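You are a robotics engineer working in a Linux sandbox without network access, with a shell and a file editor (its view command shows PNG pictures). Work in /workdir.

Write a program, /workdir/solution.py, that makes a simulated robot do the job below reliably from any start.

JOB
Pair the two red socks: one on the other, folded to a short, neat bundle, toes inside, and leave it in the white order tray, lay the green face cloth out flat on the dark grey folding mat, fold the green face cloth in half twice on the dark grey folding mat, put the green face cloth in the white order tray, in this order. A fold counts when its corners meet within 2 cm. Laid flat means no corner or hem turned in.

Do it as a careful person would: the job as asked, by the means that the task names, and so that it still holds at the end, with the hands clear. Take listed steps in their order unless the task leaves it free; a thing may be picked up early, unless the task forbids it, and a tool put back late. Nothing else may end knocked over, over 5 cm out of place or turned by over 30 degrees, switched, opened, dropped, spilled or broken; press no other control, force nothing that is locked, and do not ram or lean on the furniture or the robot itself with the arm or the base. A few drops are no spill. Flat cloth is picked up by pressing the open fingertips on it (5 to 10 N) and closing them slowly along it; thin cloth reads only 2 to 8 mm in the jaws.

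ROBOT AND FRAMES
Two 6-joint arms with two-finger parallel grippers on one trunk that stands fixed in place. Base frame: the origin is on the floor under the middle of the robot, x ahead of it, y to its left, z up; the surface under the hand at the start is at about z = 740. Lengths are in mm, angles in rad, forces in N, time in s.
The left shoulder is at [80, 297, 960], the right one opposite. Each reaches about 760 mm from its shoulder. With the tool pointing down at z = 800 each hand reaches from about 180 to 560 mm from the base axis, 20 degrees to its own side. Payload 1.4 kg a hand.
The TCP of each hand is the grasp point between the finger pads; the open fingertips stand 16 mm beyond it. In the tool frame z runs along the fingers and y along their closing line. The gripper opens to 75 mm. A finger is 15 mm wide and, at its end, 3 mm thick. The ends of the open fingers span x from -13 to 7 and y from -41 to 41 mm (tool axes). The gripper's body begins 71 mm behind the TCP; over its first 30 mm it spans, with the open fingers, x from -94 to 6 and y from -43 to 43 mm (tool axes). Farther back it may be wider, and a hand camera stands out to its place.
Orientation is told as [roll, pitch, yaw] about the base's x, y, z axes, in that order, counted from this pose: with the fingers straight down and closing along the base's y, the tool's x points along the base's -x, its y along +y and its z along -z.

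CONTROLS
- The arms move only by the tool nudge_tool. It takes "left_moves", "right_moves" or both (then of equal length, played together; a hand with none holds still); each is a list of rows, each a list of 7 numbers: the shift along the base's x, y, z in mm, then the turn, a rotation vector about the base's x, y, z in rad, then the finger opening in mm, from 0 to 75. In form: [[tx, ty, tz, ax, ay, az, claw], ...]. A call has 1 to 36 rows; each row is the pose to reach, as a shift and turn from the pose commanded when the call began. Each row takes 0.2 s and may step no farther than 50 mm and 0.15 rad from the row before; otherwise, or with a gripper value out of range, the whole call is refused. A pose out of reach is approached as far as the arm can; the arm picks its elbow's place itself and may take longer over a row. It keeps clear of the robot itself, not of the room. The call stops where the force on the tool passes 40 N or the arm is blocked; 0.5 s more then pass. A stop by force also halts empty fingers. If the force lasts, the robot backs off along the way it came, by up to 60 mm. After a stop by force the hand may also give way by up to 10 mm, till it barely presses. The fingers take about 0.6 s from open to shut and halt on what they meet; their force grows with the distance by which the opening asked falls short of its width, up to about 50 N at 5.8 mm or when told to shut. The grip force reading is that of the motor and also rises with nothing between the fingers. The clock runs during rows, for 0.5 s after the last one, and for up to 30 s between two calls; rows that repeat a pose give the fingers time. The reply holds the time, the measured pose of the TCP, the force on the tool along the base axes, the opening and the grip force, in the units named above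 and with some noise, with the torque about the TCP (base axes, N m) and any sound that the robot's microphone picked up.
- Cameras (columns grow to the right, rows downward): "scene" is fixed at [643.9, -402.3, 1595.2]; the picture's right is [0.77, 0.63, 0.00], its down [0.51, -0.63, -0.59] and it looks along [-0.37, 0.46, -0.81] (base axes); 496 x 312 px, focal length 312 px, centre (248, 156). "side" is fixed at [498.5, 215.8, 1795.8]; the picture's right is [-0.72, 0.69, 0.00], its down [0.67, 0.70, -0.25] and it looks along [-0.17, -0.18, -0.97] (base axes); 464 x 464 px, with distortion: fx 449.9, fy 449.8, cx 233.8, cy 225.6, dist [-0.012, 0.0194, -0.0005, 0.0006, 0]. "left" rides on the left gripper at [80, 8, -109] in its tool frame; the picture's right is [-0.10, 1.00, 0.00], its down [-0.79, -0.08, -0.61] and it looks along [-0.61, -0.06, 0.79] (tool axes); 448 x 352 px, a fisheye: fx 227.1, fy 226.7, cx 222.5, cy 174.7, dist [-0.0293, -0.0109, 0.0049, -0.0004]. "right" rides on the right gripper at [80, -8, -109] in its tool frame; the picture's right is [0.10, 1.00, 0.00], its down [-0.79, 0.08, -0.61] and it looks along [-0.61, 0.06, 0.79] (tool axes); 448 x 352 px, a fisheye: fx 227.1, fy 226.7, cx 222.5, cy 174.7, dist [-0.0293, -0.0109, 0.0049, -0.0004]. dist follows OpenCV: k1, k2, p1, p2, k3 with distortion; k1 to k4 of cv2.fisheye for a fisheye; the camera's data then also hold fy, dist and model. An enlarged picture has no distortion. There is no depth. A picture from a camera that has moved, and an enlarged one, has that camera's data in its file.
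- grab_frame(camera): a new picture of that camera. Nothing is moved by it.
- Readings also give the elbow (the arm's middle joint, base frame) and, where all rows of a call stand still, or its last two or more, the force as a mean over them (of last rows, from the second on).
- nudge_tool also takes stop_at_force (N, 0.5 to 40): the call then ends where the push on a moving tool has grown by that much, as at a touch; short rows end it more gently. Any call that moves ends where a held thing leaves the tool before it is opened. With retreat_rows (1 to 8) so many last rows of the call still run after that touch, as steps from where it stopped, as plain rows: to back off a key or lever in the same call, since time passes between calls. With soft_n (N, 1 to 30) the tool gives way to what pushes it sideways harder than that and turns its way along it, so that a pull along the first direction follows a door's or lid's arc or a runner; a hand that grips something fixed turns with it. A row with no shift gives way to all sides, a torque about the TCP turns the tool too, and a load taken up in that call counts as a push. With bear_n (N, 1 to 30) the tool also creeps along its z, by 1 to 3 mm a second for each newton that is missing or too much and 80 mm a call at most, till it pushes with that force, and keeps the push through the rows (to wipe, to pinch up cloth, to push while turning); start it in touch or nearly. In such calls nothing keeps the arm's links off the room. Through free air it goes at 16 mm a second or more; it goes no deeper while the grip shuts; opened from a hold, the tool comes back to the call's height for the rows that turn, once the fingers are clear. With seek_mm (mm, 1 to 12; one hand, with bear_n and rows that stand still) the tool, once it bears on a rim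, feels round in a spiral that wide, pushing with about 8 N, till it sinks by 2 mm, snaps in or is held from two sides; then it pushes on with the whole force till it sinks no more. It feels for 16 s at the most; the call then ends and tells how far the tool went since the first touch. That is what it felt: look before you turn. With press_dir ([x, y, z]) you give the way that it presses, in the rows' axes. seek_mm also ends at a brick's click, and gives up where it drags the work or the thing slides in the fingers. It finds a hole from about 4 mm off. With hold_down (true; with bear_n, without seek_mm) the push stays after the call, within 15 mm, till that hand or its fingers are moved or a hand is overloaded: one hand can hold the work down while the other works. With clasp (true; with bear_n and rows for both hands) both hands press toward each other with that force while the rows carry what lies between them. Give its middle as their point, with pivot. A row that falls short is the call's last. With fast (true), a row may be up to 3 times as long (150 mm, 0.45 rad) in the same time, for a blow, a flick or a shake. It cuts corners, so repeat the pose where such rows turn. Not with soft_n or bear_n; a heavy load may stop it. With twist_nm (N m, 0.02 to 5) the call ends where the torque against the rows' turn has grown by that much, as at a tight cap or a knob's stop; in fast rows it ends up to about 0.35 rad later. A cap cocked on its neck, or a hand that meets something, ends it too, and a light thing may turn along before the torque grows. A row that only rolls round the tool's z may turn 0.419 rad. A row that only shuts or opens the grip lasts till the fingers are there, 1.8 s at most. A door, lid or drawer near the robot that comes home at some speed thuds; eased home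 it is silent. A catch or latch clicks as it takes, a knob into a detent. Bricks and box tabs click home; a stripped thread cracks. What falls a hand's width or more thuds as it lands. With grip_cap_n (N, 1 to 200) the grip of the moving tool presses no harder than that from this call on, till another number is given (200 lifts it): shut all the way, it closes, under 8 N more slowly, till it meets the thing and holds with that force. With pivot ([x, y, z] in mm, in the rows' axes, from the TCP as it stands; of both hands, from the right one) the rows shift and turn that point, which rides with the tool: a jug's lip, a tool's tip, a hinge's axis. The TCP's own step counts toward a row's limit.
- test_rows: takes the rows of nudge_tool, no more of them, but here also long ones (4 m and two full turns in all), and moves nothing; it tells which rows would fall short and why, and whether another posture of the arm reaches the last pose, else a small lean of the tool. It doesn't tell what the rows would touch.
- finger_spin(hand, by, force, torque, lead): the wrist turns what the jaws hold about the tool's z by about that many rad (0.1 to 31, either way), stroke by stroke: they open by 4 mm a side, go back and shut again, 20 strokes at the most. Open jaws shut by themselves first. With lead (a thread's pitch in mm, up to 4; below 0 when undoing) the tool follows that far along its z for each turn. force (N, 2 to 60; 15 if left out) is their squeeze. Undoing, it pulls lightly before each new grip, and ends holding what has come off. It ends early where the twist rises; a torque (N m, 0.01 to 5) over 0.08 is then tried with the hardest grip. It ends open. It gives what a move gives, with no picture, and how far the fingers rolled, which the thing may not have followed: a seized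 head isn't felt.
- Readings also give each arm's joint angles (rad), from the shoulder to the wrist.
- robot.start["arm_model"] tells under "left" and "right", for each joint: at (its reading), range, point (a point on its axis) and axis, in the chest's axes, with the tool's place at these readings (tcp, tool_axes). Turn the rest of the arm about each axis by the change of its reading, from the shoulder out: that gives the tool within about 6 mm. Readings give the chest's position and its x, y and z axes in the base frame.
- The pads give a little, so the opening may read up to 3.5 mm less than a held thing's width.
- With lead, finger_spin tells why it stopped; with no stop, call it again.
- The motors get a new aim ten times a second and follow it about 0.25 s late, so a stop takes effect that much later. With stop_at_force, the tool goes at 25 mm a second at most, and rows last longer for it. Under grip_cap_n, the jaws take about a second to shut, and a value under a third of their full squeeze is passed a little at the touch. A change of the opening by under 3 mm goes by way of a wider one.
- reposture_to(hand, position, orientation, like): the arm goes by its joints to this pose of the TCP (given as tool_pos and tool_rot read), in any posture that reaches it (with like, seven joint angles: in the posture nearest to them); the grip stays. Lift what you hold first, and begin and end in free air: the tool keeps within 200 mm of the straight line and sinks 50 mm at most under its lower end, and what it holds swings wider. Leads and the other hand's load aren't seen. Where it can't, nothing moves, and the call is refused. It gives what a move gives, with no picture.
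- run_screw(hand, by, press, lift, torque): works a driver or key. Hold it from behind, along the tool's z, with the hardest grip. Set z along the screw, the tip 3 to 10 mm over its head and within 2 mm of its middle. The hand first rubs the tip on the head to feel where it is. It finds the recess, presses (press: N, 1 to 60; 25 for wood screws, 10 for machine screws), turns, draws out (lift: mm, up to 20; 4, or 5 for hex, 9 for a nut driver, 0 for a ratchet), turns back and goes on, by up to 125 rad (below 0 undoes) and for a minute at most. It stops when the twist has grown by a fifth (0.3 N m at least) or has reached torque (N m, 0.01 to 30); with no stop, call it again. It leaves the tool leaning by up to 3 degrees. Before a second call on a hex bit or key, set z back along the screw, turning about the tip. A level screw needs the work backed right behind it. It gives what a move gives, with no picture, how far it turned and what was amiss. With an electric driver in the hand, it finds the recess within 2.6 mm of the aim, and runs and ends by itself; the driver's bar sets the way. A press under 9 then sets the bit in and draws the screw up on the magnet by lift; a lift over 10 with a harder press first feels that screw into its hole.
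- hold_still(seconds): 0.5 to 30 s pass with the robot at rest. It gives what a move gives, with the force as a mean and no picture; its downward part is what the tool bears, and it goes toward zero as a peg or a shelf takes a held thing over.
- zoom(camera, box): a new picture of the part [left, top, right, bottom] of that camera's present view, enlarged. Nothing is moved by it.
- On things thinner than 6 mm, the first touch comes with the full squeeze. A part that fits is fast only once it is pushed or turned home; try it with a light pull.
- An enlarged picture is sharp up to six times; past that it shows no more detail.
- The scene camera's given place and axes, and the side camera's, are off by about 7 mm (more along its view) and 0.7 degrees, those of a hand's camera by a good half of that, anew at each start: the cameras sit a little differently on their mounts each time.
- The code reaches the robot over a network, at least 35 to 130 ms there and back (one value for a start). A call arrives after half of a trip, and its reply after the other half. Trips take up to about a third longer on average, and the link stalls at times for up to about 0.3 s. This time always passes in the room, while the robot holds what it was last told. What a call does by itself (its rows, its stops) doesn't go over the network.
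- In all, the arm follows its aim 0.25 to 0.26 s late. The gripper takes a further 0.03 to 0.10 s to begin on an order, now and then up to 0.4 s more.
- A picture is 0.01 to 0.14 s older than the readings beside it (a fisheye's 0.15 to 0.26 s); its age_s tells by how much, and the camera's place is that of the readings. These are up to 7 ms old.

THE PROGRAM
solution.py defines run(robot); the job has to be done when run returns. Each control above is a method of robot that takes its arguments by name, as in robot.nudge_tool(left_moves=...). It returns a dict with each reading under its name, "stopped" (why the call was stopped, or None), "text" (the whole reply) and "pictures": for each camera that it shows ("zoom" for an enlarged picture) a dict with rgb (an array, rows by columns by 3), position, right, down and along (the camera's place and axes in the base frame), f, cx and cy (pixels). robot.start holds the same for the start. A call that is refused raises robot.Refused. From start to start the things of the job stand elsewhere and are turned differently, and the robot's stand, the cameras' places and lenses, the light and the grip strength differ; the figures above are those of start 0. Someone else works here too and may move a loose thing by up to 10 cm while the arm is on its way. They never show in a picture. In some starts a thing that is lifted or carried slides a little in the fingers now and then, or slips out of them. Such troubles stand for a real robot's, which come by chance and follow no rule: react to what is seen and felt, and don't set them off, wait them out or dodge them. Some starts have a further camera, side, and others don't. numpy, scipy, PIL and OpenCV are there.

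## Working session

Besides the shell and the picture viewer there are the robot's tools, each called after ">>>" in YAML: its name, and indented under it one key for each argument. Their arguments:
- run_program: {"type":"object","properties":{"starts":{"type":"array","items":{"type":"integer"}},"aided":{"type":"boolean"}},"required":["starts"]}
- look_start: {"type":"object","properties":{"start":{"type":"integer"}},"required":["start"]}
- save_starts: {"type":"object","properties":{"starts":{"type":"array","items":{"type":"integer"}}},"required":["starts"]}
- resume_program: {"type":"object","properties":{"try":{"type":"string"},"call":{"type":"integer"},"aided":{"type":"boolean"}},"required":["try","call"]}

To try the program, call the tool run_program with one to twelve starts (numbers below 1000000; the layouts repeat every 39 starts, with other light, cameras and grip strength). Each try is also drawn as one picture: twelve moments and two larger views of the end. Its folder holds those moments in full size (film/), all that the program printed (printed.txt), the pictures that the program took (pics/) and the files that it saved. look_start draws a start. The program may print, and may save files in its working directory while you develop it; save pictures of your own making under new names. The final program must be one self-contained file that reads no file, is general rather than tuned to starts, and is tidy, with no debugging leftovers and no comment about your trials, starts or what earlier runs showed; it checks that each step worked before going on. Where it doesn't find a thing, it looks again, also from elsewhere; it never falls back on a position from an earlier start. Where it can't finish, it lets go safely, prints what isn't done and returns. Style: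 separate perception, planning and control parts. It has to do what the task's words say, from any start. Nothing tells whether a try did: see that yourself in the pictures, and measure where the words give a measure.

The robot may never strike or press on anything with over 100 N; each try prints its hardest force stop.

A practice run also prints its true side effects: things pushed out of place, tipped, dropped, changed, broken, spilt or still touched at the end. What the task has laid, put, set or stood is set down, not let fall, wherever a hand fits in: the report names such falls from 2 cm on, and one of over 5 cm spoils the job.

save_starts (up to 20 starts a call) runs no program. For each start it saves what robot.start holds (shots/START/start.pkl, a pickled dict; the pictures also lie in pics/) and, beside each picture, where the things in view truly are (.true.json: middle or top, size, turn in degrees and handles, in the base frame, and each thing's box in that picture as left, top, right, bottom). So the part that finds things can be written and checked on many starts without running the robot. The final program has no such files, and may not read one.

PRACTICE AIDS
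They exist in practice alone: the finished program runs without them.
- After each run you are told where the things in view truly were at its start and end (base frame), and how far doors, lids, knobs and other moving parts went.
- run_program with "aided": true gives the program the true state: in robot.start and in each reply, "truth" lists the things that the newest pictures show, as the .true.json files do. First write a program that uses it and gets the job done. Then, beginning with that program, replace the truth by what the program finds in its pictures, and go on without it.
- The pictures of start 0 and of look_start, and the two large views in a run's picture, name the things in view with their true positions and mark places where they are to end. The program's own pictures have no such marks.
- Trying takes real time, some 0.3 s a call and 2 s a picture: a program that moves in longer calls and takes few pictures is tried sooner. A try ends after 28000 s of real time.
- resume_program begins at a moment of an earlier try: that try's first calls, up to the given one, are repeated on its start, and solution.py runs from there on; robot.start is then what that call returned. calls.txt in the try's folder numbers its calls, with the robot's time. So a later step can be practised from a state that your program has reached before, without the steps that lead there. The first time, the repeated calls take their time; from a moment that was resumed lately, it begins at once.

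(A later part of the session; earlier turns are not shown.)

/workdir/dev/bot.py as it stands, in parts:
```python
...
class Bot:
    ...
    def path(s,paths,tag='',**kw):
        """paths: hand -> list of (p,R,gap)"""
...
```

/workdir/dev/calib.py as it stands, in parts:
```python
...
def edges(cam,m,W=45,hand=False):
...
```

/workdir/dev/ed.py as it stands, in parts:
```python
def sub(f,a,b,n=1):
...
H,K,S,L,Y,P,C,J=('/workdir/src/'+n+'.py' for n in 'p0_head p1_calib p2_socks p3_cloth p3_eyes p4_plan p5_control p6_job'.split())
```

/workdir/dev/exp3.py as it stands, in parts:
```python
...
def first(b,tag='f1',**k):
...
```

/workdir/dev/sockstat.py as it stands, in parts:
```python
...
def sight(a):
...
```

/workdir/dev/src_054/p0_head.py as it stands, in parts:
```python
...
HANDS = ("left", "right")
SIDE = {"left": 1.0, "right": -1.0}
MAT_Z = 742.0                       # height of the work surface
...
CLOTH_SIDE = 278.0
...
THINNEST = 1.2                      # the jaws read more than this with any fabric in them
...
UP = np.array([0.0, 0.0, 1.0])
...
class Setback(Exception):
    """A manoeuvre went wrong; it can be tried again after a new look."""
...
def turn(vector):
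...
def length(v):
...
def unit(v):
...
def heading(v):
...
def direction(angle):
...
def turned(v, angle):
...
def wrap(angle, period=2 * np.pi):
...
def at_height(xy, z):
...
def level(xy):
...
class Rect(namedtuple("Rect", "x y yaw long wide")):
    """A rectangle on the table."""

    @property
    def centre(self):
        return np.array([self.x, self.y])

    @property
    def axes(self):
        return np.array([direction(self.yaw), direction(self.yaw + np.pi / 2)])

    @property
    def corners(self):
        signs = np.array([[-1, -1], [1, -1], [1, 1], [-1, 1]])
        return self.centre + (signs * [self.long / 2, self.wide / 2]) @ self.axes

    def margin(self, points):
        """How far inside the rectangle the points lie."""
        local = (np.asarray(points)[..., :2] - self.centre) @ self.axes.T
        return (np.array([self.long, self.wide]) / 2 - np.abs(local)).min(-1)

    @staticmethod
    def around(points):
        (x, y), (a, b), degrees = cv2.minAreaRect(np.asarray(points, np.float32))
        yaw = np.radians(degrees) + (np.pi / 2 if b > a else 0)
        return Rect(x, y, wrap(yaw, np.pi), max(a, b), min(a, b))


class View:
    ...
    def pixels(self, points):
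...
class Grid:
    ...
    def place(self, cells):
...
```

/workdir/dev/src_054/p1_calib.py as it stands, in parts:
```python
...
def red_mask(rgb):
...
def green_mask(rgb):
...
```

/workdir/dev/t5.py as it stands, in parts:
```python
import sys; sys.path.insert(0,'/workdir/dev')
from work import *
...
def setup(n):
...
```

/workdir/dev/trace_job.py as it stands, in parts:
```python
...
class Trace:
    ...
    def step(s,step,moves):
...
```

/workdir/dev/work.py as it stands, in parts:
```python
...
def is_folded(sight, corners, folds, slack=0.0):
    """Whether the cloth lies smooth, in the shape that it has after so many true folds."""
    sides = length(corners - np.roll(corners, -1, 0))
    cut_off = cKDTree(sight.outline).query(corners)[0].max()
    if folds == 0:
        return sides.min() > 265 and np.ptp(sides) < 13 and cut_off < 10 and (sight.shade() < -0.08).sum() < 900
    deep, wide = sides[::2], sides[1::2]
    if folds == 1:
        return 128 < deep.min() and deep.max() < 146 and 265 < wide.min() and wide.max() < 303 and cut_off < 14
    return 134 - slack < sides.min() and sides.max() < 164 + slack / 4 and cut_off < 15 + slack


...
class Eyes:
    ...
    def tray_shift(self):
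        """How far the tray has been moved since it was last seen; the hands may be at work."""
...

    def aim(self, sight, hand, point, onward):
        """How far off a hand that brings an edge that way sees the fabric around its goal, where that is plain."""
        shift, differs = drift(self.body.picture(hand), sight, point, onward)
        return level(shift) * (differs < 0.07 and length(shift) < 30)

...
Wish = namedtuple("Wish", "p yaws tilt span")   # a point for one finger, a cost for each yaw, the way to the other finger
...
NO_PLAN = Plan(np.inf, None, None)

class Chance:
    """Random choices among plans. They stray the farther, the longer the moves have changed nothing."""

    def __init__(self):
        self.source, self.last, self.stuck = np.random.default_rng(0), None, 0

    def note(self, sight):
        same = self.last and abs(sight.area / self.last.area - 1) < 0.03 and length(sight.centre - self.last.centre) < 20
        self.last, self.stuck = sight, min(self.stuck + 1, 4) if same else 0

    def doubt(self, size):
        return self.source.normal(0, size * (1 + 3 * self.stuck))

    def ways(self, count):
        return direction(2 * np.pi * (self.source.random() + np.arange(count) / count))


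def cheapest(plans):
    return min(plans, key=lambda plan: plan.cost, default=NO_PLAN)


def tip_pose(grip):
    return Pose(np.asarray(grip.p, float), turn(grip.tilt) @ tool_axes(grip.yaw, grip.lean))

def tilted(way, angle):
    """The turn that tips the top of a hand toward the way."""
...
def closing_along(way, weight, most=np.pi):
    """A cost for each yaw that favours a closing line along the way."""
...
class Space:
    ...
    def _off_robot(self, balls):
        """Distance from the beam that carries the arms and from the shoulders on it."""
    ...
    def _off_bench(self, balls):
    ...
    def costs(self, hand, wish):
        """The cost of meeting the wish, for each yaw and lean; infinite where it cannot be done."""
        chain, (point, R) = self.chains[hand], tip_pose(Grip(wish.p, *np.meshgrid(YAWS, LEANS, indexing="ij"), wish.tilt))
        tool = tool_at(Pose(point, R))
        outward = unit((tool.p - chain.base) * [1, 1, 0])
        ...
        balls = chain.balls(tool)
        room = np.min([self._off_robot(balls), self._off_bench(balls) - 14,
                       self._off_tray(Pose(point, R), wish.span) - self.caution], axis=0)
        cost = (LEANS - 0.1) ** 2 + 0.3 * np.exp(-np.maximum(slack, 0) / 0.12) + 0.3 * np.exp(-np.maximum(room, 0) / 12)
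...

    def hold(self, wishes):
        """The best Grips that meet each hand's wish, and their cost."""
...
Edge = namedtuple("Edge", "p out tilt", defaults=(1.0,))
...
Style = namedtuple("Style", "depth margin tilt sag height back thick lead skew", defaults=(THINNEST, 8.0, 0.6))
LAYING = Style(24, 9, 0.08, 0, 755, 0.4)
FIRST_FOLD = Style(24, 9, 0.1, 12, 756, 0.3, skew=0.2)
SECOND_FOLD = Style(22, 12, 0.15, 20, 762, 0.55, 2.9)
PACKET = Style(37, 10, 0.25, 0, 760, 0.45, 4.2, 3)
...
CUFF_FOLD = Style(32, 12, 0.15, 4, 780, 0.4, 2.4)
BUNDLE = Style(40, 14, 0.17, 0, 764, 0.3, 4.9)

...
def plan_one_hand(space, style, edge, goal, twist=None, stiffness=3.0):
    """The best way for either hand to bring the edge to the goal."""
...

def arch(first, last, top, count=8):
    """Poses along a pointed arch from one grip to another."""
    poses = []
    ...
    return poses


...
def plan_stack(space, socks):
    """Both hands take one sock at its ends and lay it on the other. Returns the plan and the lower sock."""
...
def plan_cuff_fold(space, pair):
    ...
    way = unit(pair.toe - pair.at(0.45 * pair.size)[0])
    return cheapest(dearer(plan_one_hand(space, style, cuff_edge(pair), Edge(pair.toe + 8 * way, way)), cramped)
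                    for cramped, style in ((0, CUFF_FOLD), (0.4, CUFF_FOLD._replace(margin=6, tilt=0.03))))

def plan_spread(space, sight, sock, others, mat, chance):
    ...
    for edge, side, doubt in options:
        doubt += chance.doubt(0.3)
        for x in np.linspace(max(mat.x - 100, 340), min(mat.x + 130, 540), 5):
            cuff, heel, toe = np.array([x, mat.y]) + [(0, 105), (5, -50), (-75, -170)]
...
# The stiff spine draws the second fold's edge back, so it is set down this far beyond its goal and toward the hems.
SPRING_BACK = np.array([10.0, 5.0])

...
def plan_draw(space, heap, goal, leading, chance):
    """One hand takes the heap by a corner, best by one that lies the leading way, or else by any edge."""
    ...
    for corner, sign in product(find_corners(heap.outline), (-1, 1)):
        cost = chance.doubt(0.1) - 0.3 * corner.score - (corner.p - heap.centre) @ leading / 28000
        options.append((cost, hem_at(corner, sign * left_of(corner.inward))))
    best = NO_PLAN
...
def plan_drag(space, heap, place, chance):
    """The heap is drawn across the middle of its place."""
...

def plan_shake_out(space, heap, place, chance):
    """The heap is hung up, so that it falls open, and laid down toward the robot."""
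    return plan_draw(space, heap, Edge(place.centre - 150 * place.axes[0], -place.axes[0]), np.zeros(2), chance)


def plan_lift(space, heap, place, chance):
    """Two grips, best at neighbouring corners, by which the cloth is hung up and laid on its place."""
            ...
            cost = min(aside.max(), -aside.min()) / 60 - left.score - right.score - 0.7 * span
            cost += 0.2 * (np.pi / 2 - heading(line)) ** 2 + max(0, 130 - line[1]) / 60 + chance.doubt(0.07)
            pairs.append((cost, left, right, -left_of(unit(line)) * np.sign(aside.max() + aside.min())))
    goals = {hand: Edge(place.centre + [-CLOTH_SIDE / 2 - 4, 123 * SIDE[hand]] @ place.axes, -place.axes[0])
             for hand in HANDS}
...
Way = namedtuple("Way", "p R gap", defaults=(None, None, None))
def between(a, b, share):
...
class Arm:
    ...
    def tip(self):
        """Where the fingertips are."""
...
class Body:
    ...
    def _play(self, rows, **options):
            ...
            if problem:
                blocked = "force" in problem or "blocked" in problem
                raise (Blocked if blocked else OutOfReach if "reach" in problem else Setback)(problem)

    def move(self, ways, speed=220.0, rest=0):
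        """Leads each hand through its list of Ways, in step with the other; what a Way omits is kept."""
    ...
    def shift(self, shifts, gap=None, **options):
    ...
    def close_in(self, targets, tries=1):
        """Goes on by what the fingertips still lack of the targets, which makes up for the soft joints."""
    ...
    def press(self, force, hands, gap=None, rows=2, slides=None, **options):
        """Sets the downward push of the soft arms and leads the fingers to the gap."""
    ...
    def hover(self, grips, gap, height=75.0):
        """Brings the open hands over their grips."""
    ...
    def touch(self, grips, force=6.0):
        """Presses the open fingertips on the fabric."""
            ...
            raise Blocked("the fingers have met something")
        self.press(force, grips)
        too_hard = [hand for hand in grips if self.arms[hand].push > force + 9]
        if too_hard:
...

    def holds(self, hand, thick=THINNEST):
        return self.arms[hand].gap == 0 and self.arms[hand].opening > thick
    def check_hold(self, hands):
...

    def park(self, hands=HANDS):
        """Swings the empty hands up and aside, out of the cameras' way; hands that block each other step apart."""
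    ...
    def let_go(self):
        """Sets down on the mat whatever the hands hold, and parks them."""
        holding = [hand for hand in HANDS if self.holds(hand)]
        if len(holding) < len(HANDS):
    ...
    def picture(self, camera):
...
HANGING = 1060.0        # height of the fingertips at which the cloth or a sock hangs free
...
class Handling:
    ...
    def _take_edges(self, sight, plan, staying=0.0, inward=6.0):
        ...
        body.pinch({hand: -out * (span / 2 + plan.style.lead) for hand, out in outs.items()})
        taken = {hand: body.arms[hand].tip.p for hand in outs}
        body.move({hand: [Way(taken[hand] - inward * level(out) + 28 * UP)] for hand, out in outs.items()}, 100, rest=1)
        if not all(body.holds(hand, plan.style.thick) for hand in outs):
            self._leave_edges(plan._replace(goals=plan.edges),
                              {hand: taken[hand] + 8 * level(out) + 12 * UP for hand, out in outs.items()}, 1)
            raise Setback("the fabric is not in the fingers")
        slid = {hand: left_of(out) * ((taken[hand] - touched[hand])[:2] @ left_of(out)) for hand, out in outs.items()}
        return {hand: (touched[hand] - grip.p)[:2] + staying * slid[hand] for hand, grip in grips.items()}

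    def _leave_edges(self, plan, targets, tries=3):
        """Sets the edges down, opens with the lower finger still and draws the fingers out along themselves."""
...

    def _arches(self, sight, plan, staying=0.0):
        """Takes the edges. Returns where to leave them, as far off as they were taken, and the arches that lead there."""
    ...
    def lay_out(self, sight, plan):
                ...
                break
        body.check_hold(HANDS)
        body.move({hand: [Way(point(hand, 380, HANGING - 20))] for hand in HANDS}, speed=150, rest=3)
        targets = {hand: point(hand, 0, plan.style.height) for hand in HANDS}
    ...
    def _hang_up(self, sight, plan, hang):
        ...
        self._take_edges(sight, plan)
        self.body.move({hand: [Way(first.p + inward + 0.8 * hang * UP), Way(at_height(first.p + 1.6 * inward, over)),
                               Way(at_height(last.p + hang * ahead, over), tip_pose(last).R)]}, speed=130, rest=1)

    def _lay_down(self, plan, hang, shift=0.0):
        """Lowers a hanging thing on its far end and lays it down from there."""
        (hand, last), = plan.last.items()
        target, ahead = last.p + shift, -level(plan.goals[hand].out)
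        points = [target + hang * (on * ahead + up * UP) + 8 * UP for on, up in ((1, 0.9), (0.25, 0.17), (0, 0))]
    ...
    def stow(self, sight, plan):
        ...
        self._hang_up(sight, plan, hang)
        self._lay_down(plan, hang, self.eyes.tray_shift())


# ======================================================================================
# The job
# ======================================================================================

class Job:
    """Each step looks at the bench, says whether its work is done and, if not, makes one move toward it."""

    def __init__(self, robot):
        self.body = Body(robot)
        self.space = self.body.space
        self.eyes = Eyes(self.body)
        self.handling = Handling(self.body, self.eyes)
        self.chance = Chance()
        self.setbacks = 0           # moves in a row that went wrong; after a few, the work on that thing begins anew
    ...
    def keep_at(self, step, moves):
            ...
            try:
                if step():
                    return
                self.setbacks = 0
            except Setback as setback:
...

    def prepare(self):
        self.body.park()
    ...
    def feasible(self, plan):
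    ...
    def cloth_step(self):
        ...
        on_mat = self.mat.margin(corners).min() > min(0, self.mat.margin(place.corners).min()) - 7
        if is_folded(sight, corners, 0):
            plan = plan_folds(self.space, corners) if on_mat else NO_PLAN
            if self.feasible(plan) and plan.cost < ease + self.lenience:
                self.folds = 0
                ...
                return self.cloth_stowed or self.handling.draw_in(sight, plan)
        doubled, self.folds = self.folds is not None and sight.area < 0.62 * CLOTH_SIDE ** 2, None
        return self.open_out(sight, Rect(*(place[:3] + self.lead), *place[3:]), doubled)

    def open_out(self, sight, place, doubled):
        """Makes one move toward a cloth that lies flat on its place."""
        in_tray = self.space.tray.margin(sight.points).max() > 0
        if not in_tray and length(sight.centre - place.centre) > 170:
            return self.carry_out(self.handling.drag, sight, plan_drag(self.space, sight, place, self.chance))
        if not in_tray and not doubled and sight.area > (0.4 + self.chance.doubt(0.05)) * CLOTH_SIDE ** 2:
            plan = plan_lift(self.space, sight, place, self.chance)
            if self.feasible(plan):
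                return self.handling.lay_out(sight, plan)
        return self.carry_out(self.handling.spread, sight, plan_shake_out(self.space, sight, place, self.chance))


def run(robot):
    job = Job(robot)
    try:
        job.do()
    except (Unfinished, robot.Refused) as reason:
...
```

```bash
cd /workdir; cat > /tmp/e1.py <<'E'
import sys; sys.path.insert(0,'/workdir/dev')
from ed import *
# ---- planning
between(P,'class Chance:','def cheapest','''class Chance:
    """Choices among plans for untidy fabric. They shun the last grips, and stray the longer nothing has changed."""

    def __init__(self):
        self.source, self.last, self.stuck = np.random.default_rng(0), None, 0
        self.let_go = []        # the points of the fabric that were held last

    def note(self, sight):
        last, self.last = self.last, sight
        same = last and abs(sight.area / last.area - 1) < 0.03 and length(sight.centre - last.centre) < 20
        self.stuck = min(self.stuck + 1, 4) if same else 0

    def repeats(self, point):
        return any(length(point - held) < 55 for held in self.let_go)

    def doubt(self, size):
        return self.source.normal(0, size * (1 + 3 * self.stuck))

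    def ways(self, count):
        return direction(2 * np.pi * (self.source.random() + np.arange(count) / count))


''')
sub(P,'''        room = np.min([self._off_robot(balls), self._off_bench(balls) - 14,
''','''        room = np.min([self._off_robot(balls), self._off_robot(balls + level(wish.span) / 2), self._off_bench(balls) - 14,
''')
sub(P,"BUNDLE = Style(40, 14, 0.17, 0, 764, 0.3, 4.9)","BUNDLE = Style(47, 13, 0.16, 0, 764, 0.3, 4.9)")
sub(P,"SECOND_FOLD = Style(22, 12,","SECOND_FOLD = Style(24, 12,")
sub(P,"FIRST_FOLD = Style(","TOP_LAYER = Style(66, -32, 0.05, 0, 758, 0.4, lead=0)\nFIRST_FOLD = Style(")
sub(P,"Edge(pair.toe + 8 * way, way)","Edge(pair.toe + 13 * way, way)")
sub(P,"SPRING_BACK = np.array([10.0, 5.0])","SPRING_BACK = np.array([6.0, 2.0])")
sub(P,"        doubt += chance.doubt(0.3)\n","        doubt += chance.doubt(0.3) + 0.7 * chance.repeats(edge.p)\n")
sub(P,"        cost = chance.doubt(0.1) - 0.3 * corner.score - (corner.p - heap.centre) @ leading / 28000\n",
"        cost = chance.doubt(0.1) + 1.5 * chance.repeats(corner.p)\n        cost -= 0.3 * corner.score + (corner.p - heap.centre) @ leading / 28000\n")
sub(P,'''    return plan_draw(space, heap, Edge(place.centre - 150 * place.axes[0], -place.axes[0]), np.zeros(2), chance)
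''','''    return plan_draw(space, heap, near_side(place), np.zeros(2), chance)


def plan_unfold(space, corners, place):
    """One hand pinches the top layer of the folded cloth by its loose corner, so that it falls open when hung up."""
    edge, goal = Edge(corners[0], unit(unit(corners[0] - corners[1::2]).sum(0))), near_side(place)
    return plan_one_hand(space, TOP_LAYER, edge, goal, wrap(heading(goal.out) - heading(edge.out)), 0.1)
''')
sub(P,'def plan_shake_out(','''def near_side(place):
    return Edge(place.centre - 150 * place.axes[0], -place.axes[0])


def plan_shake_out(''')
sub(P,"max(0, 130 - line[1]) / 60 + chance.doubt(0.07)\n","max(0, 130 - line[1]) / 60 + chance.doubt(0.07)\n            cost += 1.2 * (chance.repeats(left.p) and chance.repeats(right.p))\n")
sub(P,'''def arch(first''','''def plan_stripping(space, mat):
    """Grips for both hands close beside each other on the mat, and what they cost."""
    middle = np.array([np.clip(400, mat.x - 100, mat.x + 100), mat.y - 30])
    return space.hold({hand: Wish(at_height(middle + [0, 60 * side], MAT_Z), closing_along(np.array([1.0, 0]), 0.1),
                                  tilted(np.array([0, side]), 0.3), np.zeros(2)) for hand, side in SIDE.items()})


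def arch(first''')
# ---- perception
sub(L,"    return 134 - slack < sides.min() and sides.max() < 164 + slack / 4 and cut_off < 15 + slack",
"    return 134 - slack < sides.min() and sides.max() < 165 and deep.max() < 152 + 1.6 * slack and cut_off < 15 + slack")
sub(Y,'''    def aim(self''','''    def _fabric_at_fingers(self, hand):
        arm, view = self.body.arms[hand], self.body.picture(hand)
        fabric = red_mask(view.rgb) | green_mask(view.rgb)
        fingers = arm.tip.p + np.outer([-0.5, 0.5], arm.opening * arm.tip.R[:, 1])
        below = fingers[:, None] + list(product((-8, 0, 8), (-8, 0, 8), range(-60, -19, 10)))
        columns, rows = np.moveaxis(view.pixels(below), -1, 0)
        return ndimage.map_coordinates(fabric, [rows, columns], order=0).mean(1).max() > 0.3

    def snagged(self, hand):
        """Whether fabric hangs on a fingertip of the parked hand: it shows there also with the hand turned."""
        if not self._fabric_at_fingers(hand):
            return False
        R = self.body.parks[hand].R
        self.body.move({hand: [Way(R=turn(1.3 * SIDE[hand] * UP) @ R)]}, rest=6)
        found = self._fabric_at_fingers(hand)
        self.body.move({hand: [Way(R=R)]})
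        return found

    def aim(self''')
# ---- control
sub(C,'''                blocked = "force" in problem or "blocked" in problem
                raise (Blocked if blocked else OutOfReach if "reach" in problem else Setback)(problem)''',
'''                short = "reach" in problem or "blocked" in problem
                raise (Blocked if "force" in problem else OutOfReach if short else Setback)(problem)''')
sub(C,"        self.press(force, grips)\n","        self.press(force, grips, rows=4)\n")
between(J,"        taken = {hand: body.arms[hand].tip.p for hand in outs}\n","        slid = ",'''        taken = {hand: body.arms[hand].tip.p for hand in outs}
        if body.hold(outs, plan.style.thick):
            body.move({hand: [Way(taken[hand] - inward * level(out) + 28 * UP)] for hand, out in outs.items()}, 100, rest=1)
        if not body.hold(outs, plan.style.thick):
            body.move({hand: [Way(taken[hand] + 8 * level(out) + 12 * UP)] for hand, out in outs.items()}, 100, rest=1)
            self._release(plan._replace(goals=plan.edges))
            raise Setback("the fabric is not in the fingers")
''')
between(J,"    def _leave_edges(","    def _arches(",'''    def _release(self, plan):
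        """Opens with the lower finger still and draws the fingers out along themselves."""
        body, ways = self.body, {}
        for hand, goal in plan.goals.items():
            aim, out = body.arms[hand].aim, level(goal.out)
            p = aim.p + 3 * UP - 15 * aim.R[:, 1] * np.sign(aim.R[:, 1] @ out) * min(1, 2 * plan.style.back)
            ways[hand] = [Way(p, gap=30), Way(p + 10 * out - 15 * aim.R[:, 2]), Way(p + 10 * out - 50 * aim.R[:, 2])]
        body.move(ways, speed=[80, 150, 150])
        body.park(list(ways))

    def _leave_edges(self, plan, targets, tries=3):
        self.body.close_in(targets, tries)
        self._release(plan)

''')
sub(J,"        body.check_hold(HANDS)\n",'''        if not body.hold(HANDS):
            raise Setback("the cloth has slipped from the fingers")
''')
between(C,"    def holds(self","    def park(",'''    def hold(self, hands, thick=THINNEST):
        """Whether all these hands are shut on fabric at least so thick."""
        return all(self.arms[hand].gap == 0 and self.arms[hand].opening > thick for hand in hands)

''')
sub(C,"if self.holds(hand)]","if self.hold([hand])]")
sub(J,'''        self.body.move({hand: [Way(first.p + inward + 0.8 * hang * UP), Way(at_height(first.p + 1.6 * inward, over)),
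                               Way(at_height(last.p + hang * ahead, over), tip_pose(last).R)]}, speed=130, rest=1)
''','''        try:
            self.body.move({hand: [Way(first.p + inward + 0.8 * hang * UP), Way(at_height(first.p + 1.6 * inward, over)),
                                   Way(at_height(last.p + hang * ahead, over), tip_pose(last).R)]}, speed=130, rest=1)
        except OutOfReach:
            if self.body.arms[hand].tip.p[2] < over - 70:
                raise
''')
sub(J,'''        self._lay_down(plan, hang, self.eyes.tray_shift())
''','''        self._lay_down(plan, hang, self.eyes.tray_shift())

    def strip(self, hand, grips):
        """Lowers what is caught on a fingertip onto the mat, holds it down with the other hand and draws the finger out."""
        body, (other,) = self.body, grips.keys() - {hand}
        own, holding = tip_pose(grips[hand]), {other: grips[other]}
        body.move({hand: [Way(at_height(body.arms[hand].aim.p, HANGING + 60)),
                          Way(at_height(grips[other].p, HANGING + 20), own.R),
                          Way(at_height(grips[other].p, MAT_Z + 130)), Way(own.p + 25 * UP)]}, speed=160, rest=1)
        body.hover(holding, 25)
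        body.touch(holding, 14)
        body.shift({hand: -130 * own.R[:, 2]}, speed=100, rest=1)
        body.press(0, holding)
        body.park([hand])
        body.park([other])
''')
sub(J,'''            try:
                if step():
''','''            try:
                if self.hands_free() and step():
''')
sub(J,'''    def prepare(self):''','''    def hands_free(self):
        """Whether nothing hangs on the parked hands; what does is stripped off, and is then in no known state."""
        caught = [hand for hand in HANDS if self.body.calibration and self.eyes.snagged(hand)]
        if caught:
            self.folds = self.sock_folds = None
            self.handling.strip(caught[0], plan_stripping(self.space, self.mat)[0])
        return not caught

    def prepare(self):''')
sub(J,'''    @staticmethod
    def carry_out(manoeuvre, sight, plan):
        if np.isinf(plan.cost):
            raise Setback("there is no way to reach it")
        manoeuvre(sight, plan)
''','''    def carry_out(self, manoeuvre, sight, plan):
        if np.isinf(plan.cost):
            raise Setback("there is no way to reach it")
        manoeuvre(sight, plan)
        self.chance.let_go = [goal.p for goal in plan.goals.values()]
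''')
sub(J,'''        if is_folded(sight, corners, 0):
            plan =''','''        if is_folded(sight, corners, 0):
            self.chance.let_go = []
            plan =''')
between(J,"        doubled, self.folds =","def run(robot)",'''        doubled, self.folds = self.folds is not None and sight.area < 0.62 * CLOTH_SIDE ** 2, None
        plan = plan_unfold(self.space, corners, place) if doubled else NO_PLAN
        if np.isfinite(plan.cost):
            return self.carry_out(self.handling.spread, sight, plan)
        return self.open_out(sight, Rect(*(place[:3] + self.lead), *place[3:]))

    def open_out(self, sight, place):
        """Makes one move toward a cloth that lies flat on its place."""
        in_tray = self.space.tray.margin(sight.points).max() > 0
        if not in_tray and length(sight.centre - place.centre) > 170:
            return self.carry_out(self.handling.drag, sight, plan_drag(self.space, sight, place, self.chance))
        if not in_tray and sight.area > (0.35 + self.chance.doubt(0.04)) * CLOTH_SIDE ** 2:
            plan = plan_lift(self.space, sight, place, self.chance)
            if self.feasible(plan):
                return self.carry_out(self.handling.lay_out, sight, plan)
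        return self.carry_out(self.handling.spread, sight, plan_shake_out(self.space, sight, place, self.chance))


''')
E
python /tmp/e1.py && bash dev/build.sh && cat > /tmp/t1.py <<'E'
import sys; sys.path.insert(0,'/workdir/dev')
from t5 import *
import work as W
np.set_printoptions(precision=1,suppress=True)
for n in (0,3,7,20,21,32,38,2,14,12):
    sp,mat,tray,S,socks=setup(n); P,low=plan_stack(sp,socks); g,c=plan_stripping(sp,mat)
    print(n,mat.centre,f'{P.cost:.1f}',*([f'{h[0]}{P.first[h].p[:2]} y{np.degrees(P.first[h].yaw):.0f} l{np.degrees(P.first[h].lean):.0f} out{P.edges[h].out}' for h in P.first] if P.first else []),'strip',f'{c:.1f}',*[f'y{np.degrees(x.yaw):.0f} l{np.degrees(x.lean):.0f}' for x in g.values()])
E
python /tmp/t1.py; sed -n '/^def colours/,/^def parts/p' src/p1_calib.py src/p0_head.py | head -50
```

```text
0 [350. 130.] 2.3 l[312.6 254.6] y-85 l0 out[-1.  0.] r[226.4  54.9] y-50 l-28 out[-0.9 -0.5] strip 0.1 y40 l8 y70 l8
3 [350.  80.] 2.4 l[320.1 197.8] y0 l4 out[0. 1.] r[211.3 -16.8] y-20 l-28 out[-0.3 -0.9] strip 0.1 y55 l0 y110 l12
7 [350.  80.] 1.8 l[321.2 216.4] y20 l28 out[-0.  1.] r[227.8  13.3] y-50 l-28 out[-0.8 -0.6] strip 0.1 y55 l0 y110 l12
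20 [350. -70.] inf strip 0.1 y-60 l8 y-45 l8
21 [350. -70.] 2.4 l[314.   49.7] y0 l4 out[-0.  1.] r[ 207.3 -170.6] y-20 l-28 out[-0.3 -1. ] strip 0.1 y-115 l12 y-50 l4
32 [350.  80.] 3.4 l[303.2 198.1] y-90 l0 out[-1.  0.] r[205.9  -8.4] y-25 l-28 out[-0.3 -1. ] strip 0.1 y35 l8 y75 l8
38 [350. 130.] 2.9 l[316.6 266.1] y-90 l0 out[-1.  0.] r[218.1  45.5] y-35 l-28 out[-0.6 -0.8] strip 0.1 y55 l0 y110 l12
2 [450. -20.] 0.6 l[578.   72.1] y0 l20 out[0. 1.] r[ 463.1 -136.4] y-55 l4 out[-0.8 -0.5] strip 0.1 y40 l8 y70 l8
14 [400. 130.] 2.7 l[355.9 264. ] y-90 l4 out[-1.  0.] r[252.5  45.5] y-50 l-20 out[-0.8 -0.5] strip 0.1 y55 l0 y110 l12
12 [500. 130.] 1.0 l[631.2 232.1] y-5 l24 out[0. 1.] r[514.8  20.3] y135 l0 out[-0.8 -0.5] strip 0.1 y55 l0 y110 l12
def colours(rgb, blur=0.7):
    """Redness and yellowness (log ratios, so shade has no say) and brightness."""
    image = cv2.GaussianBlur(rgb.astype(np.float32), (0, 0), blur) + 3
    r, g, b = np.log(image).transpose(2, 0, 1)
    return r - g, (r + g) / 2 - b, image.mean(2)


def red_mask(rgb):
    redness, _, bright = colours(rgb)
    return (redness > 0.33) & (bright > 22)


def green_mask(rgb):
    redness, yellowness, bright = colours(rgb)
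    return (redness < -0.31) & (yellowness > 0.45 * redness - 0.05) & (bright > 12)


def parts(mask, least):
```

```bash
cd /workdir; wc -l src/*.py; cat /tmp/t1.py; cat dev/build.sh; cat dev/sol_job.py
```

```text
   287 src/p0_head.py
   249 src/p1_calib.py
    87 src/p2_socks.py
   125 src/p3_cloth.py
   143 src/p3_eyes.py
   492 src/p4_plan.py
   256 src/p5_control.py
   393 src/p6_job.py
  2032 total
import sys; sys.path.insert(0,'/workdir/dev')
from t5 import *
import work as W
np.set_printoptions(precision=1,suppress=True)
for n in (0,3,7,20,21,32,38,2,14,12):
    sp,mat,tray,S,socks=setup(n); P,low=plan_stack(sp,socks); g,c=plan_stripping(sp,mat)
    print(n,mat.centre,f'{P.cost:.1f}',*([f'{h[0]}{P.first[h].p[:2]} y{np.degrees(P.first[h].yaw):.0f} l{np.degrees(P.first[h].lean):.0f} out{P.edges[h].out}' for h in P.first] if P.first else []),'strip',f'{c:.1f}',*[f'y{np.degrees(x.yaw):.0f} l{np.degrees(x.lean):.0f}' for x in g.values()])
#!/bin/bash
cd /workdir; cat src/p*.py > dev/work.py
import sys; sys.path.insert(0,'/workdir/dev')
from trace_job import *
def run(robot):
    n=Spy(robot).number
    T=Trace(robot,side=n%4!=2,cached=False); T.limit=3300; job=T.job
    try: job.do(); T.story.append('OK')
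    except Unfinished as e: T.story.append(f'FAIL({e}) {job.undone()}')
    except Exception: T.spy.log(traceback.format_exc()); T.story.append('CRASH')
    pickle.dump((T.b.calibration,None),open(f'/workdir/dev/cal_{n}.pkl','wb')); T.flush(); T.end()
```

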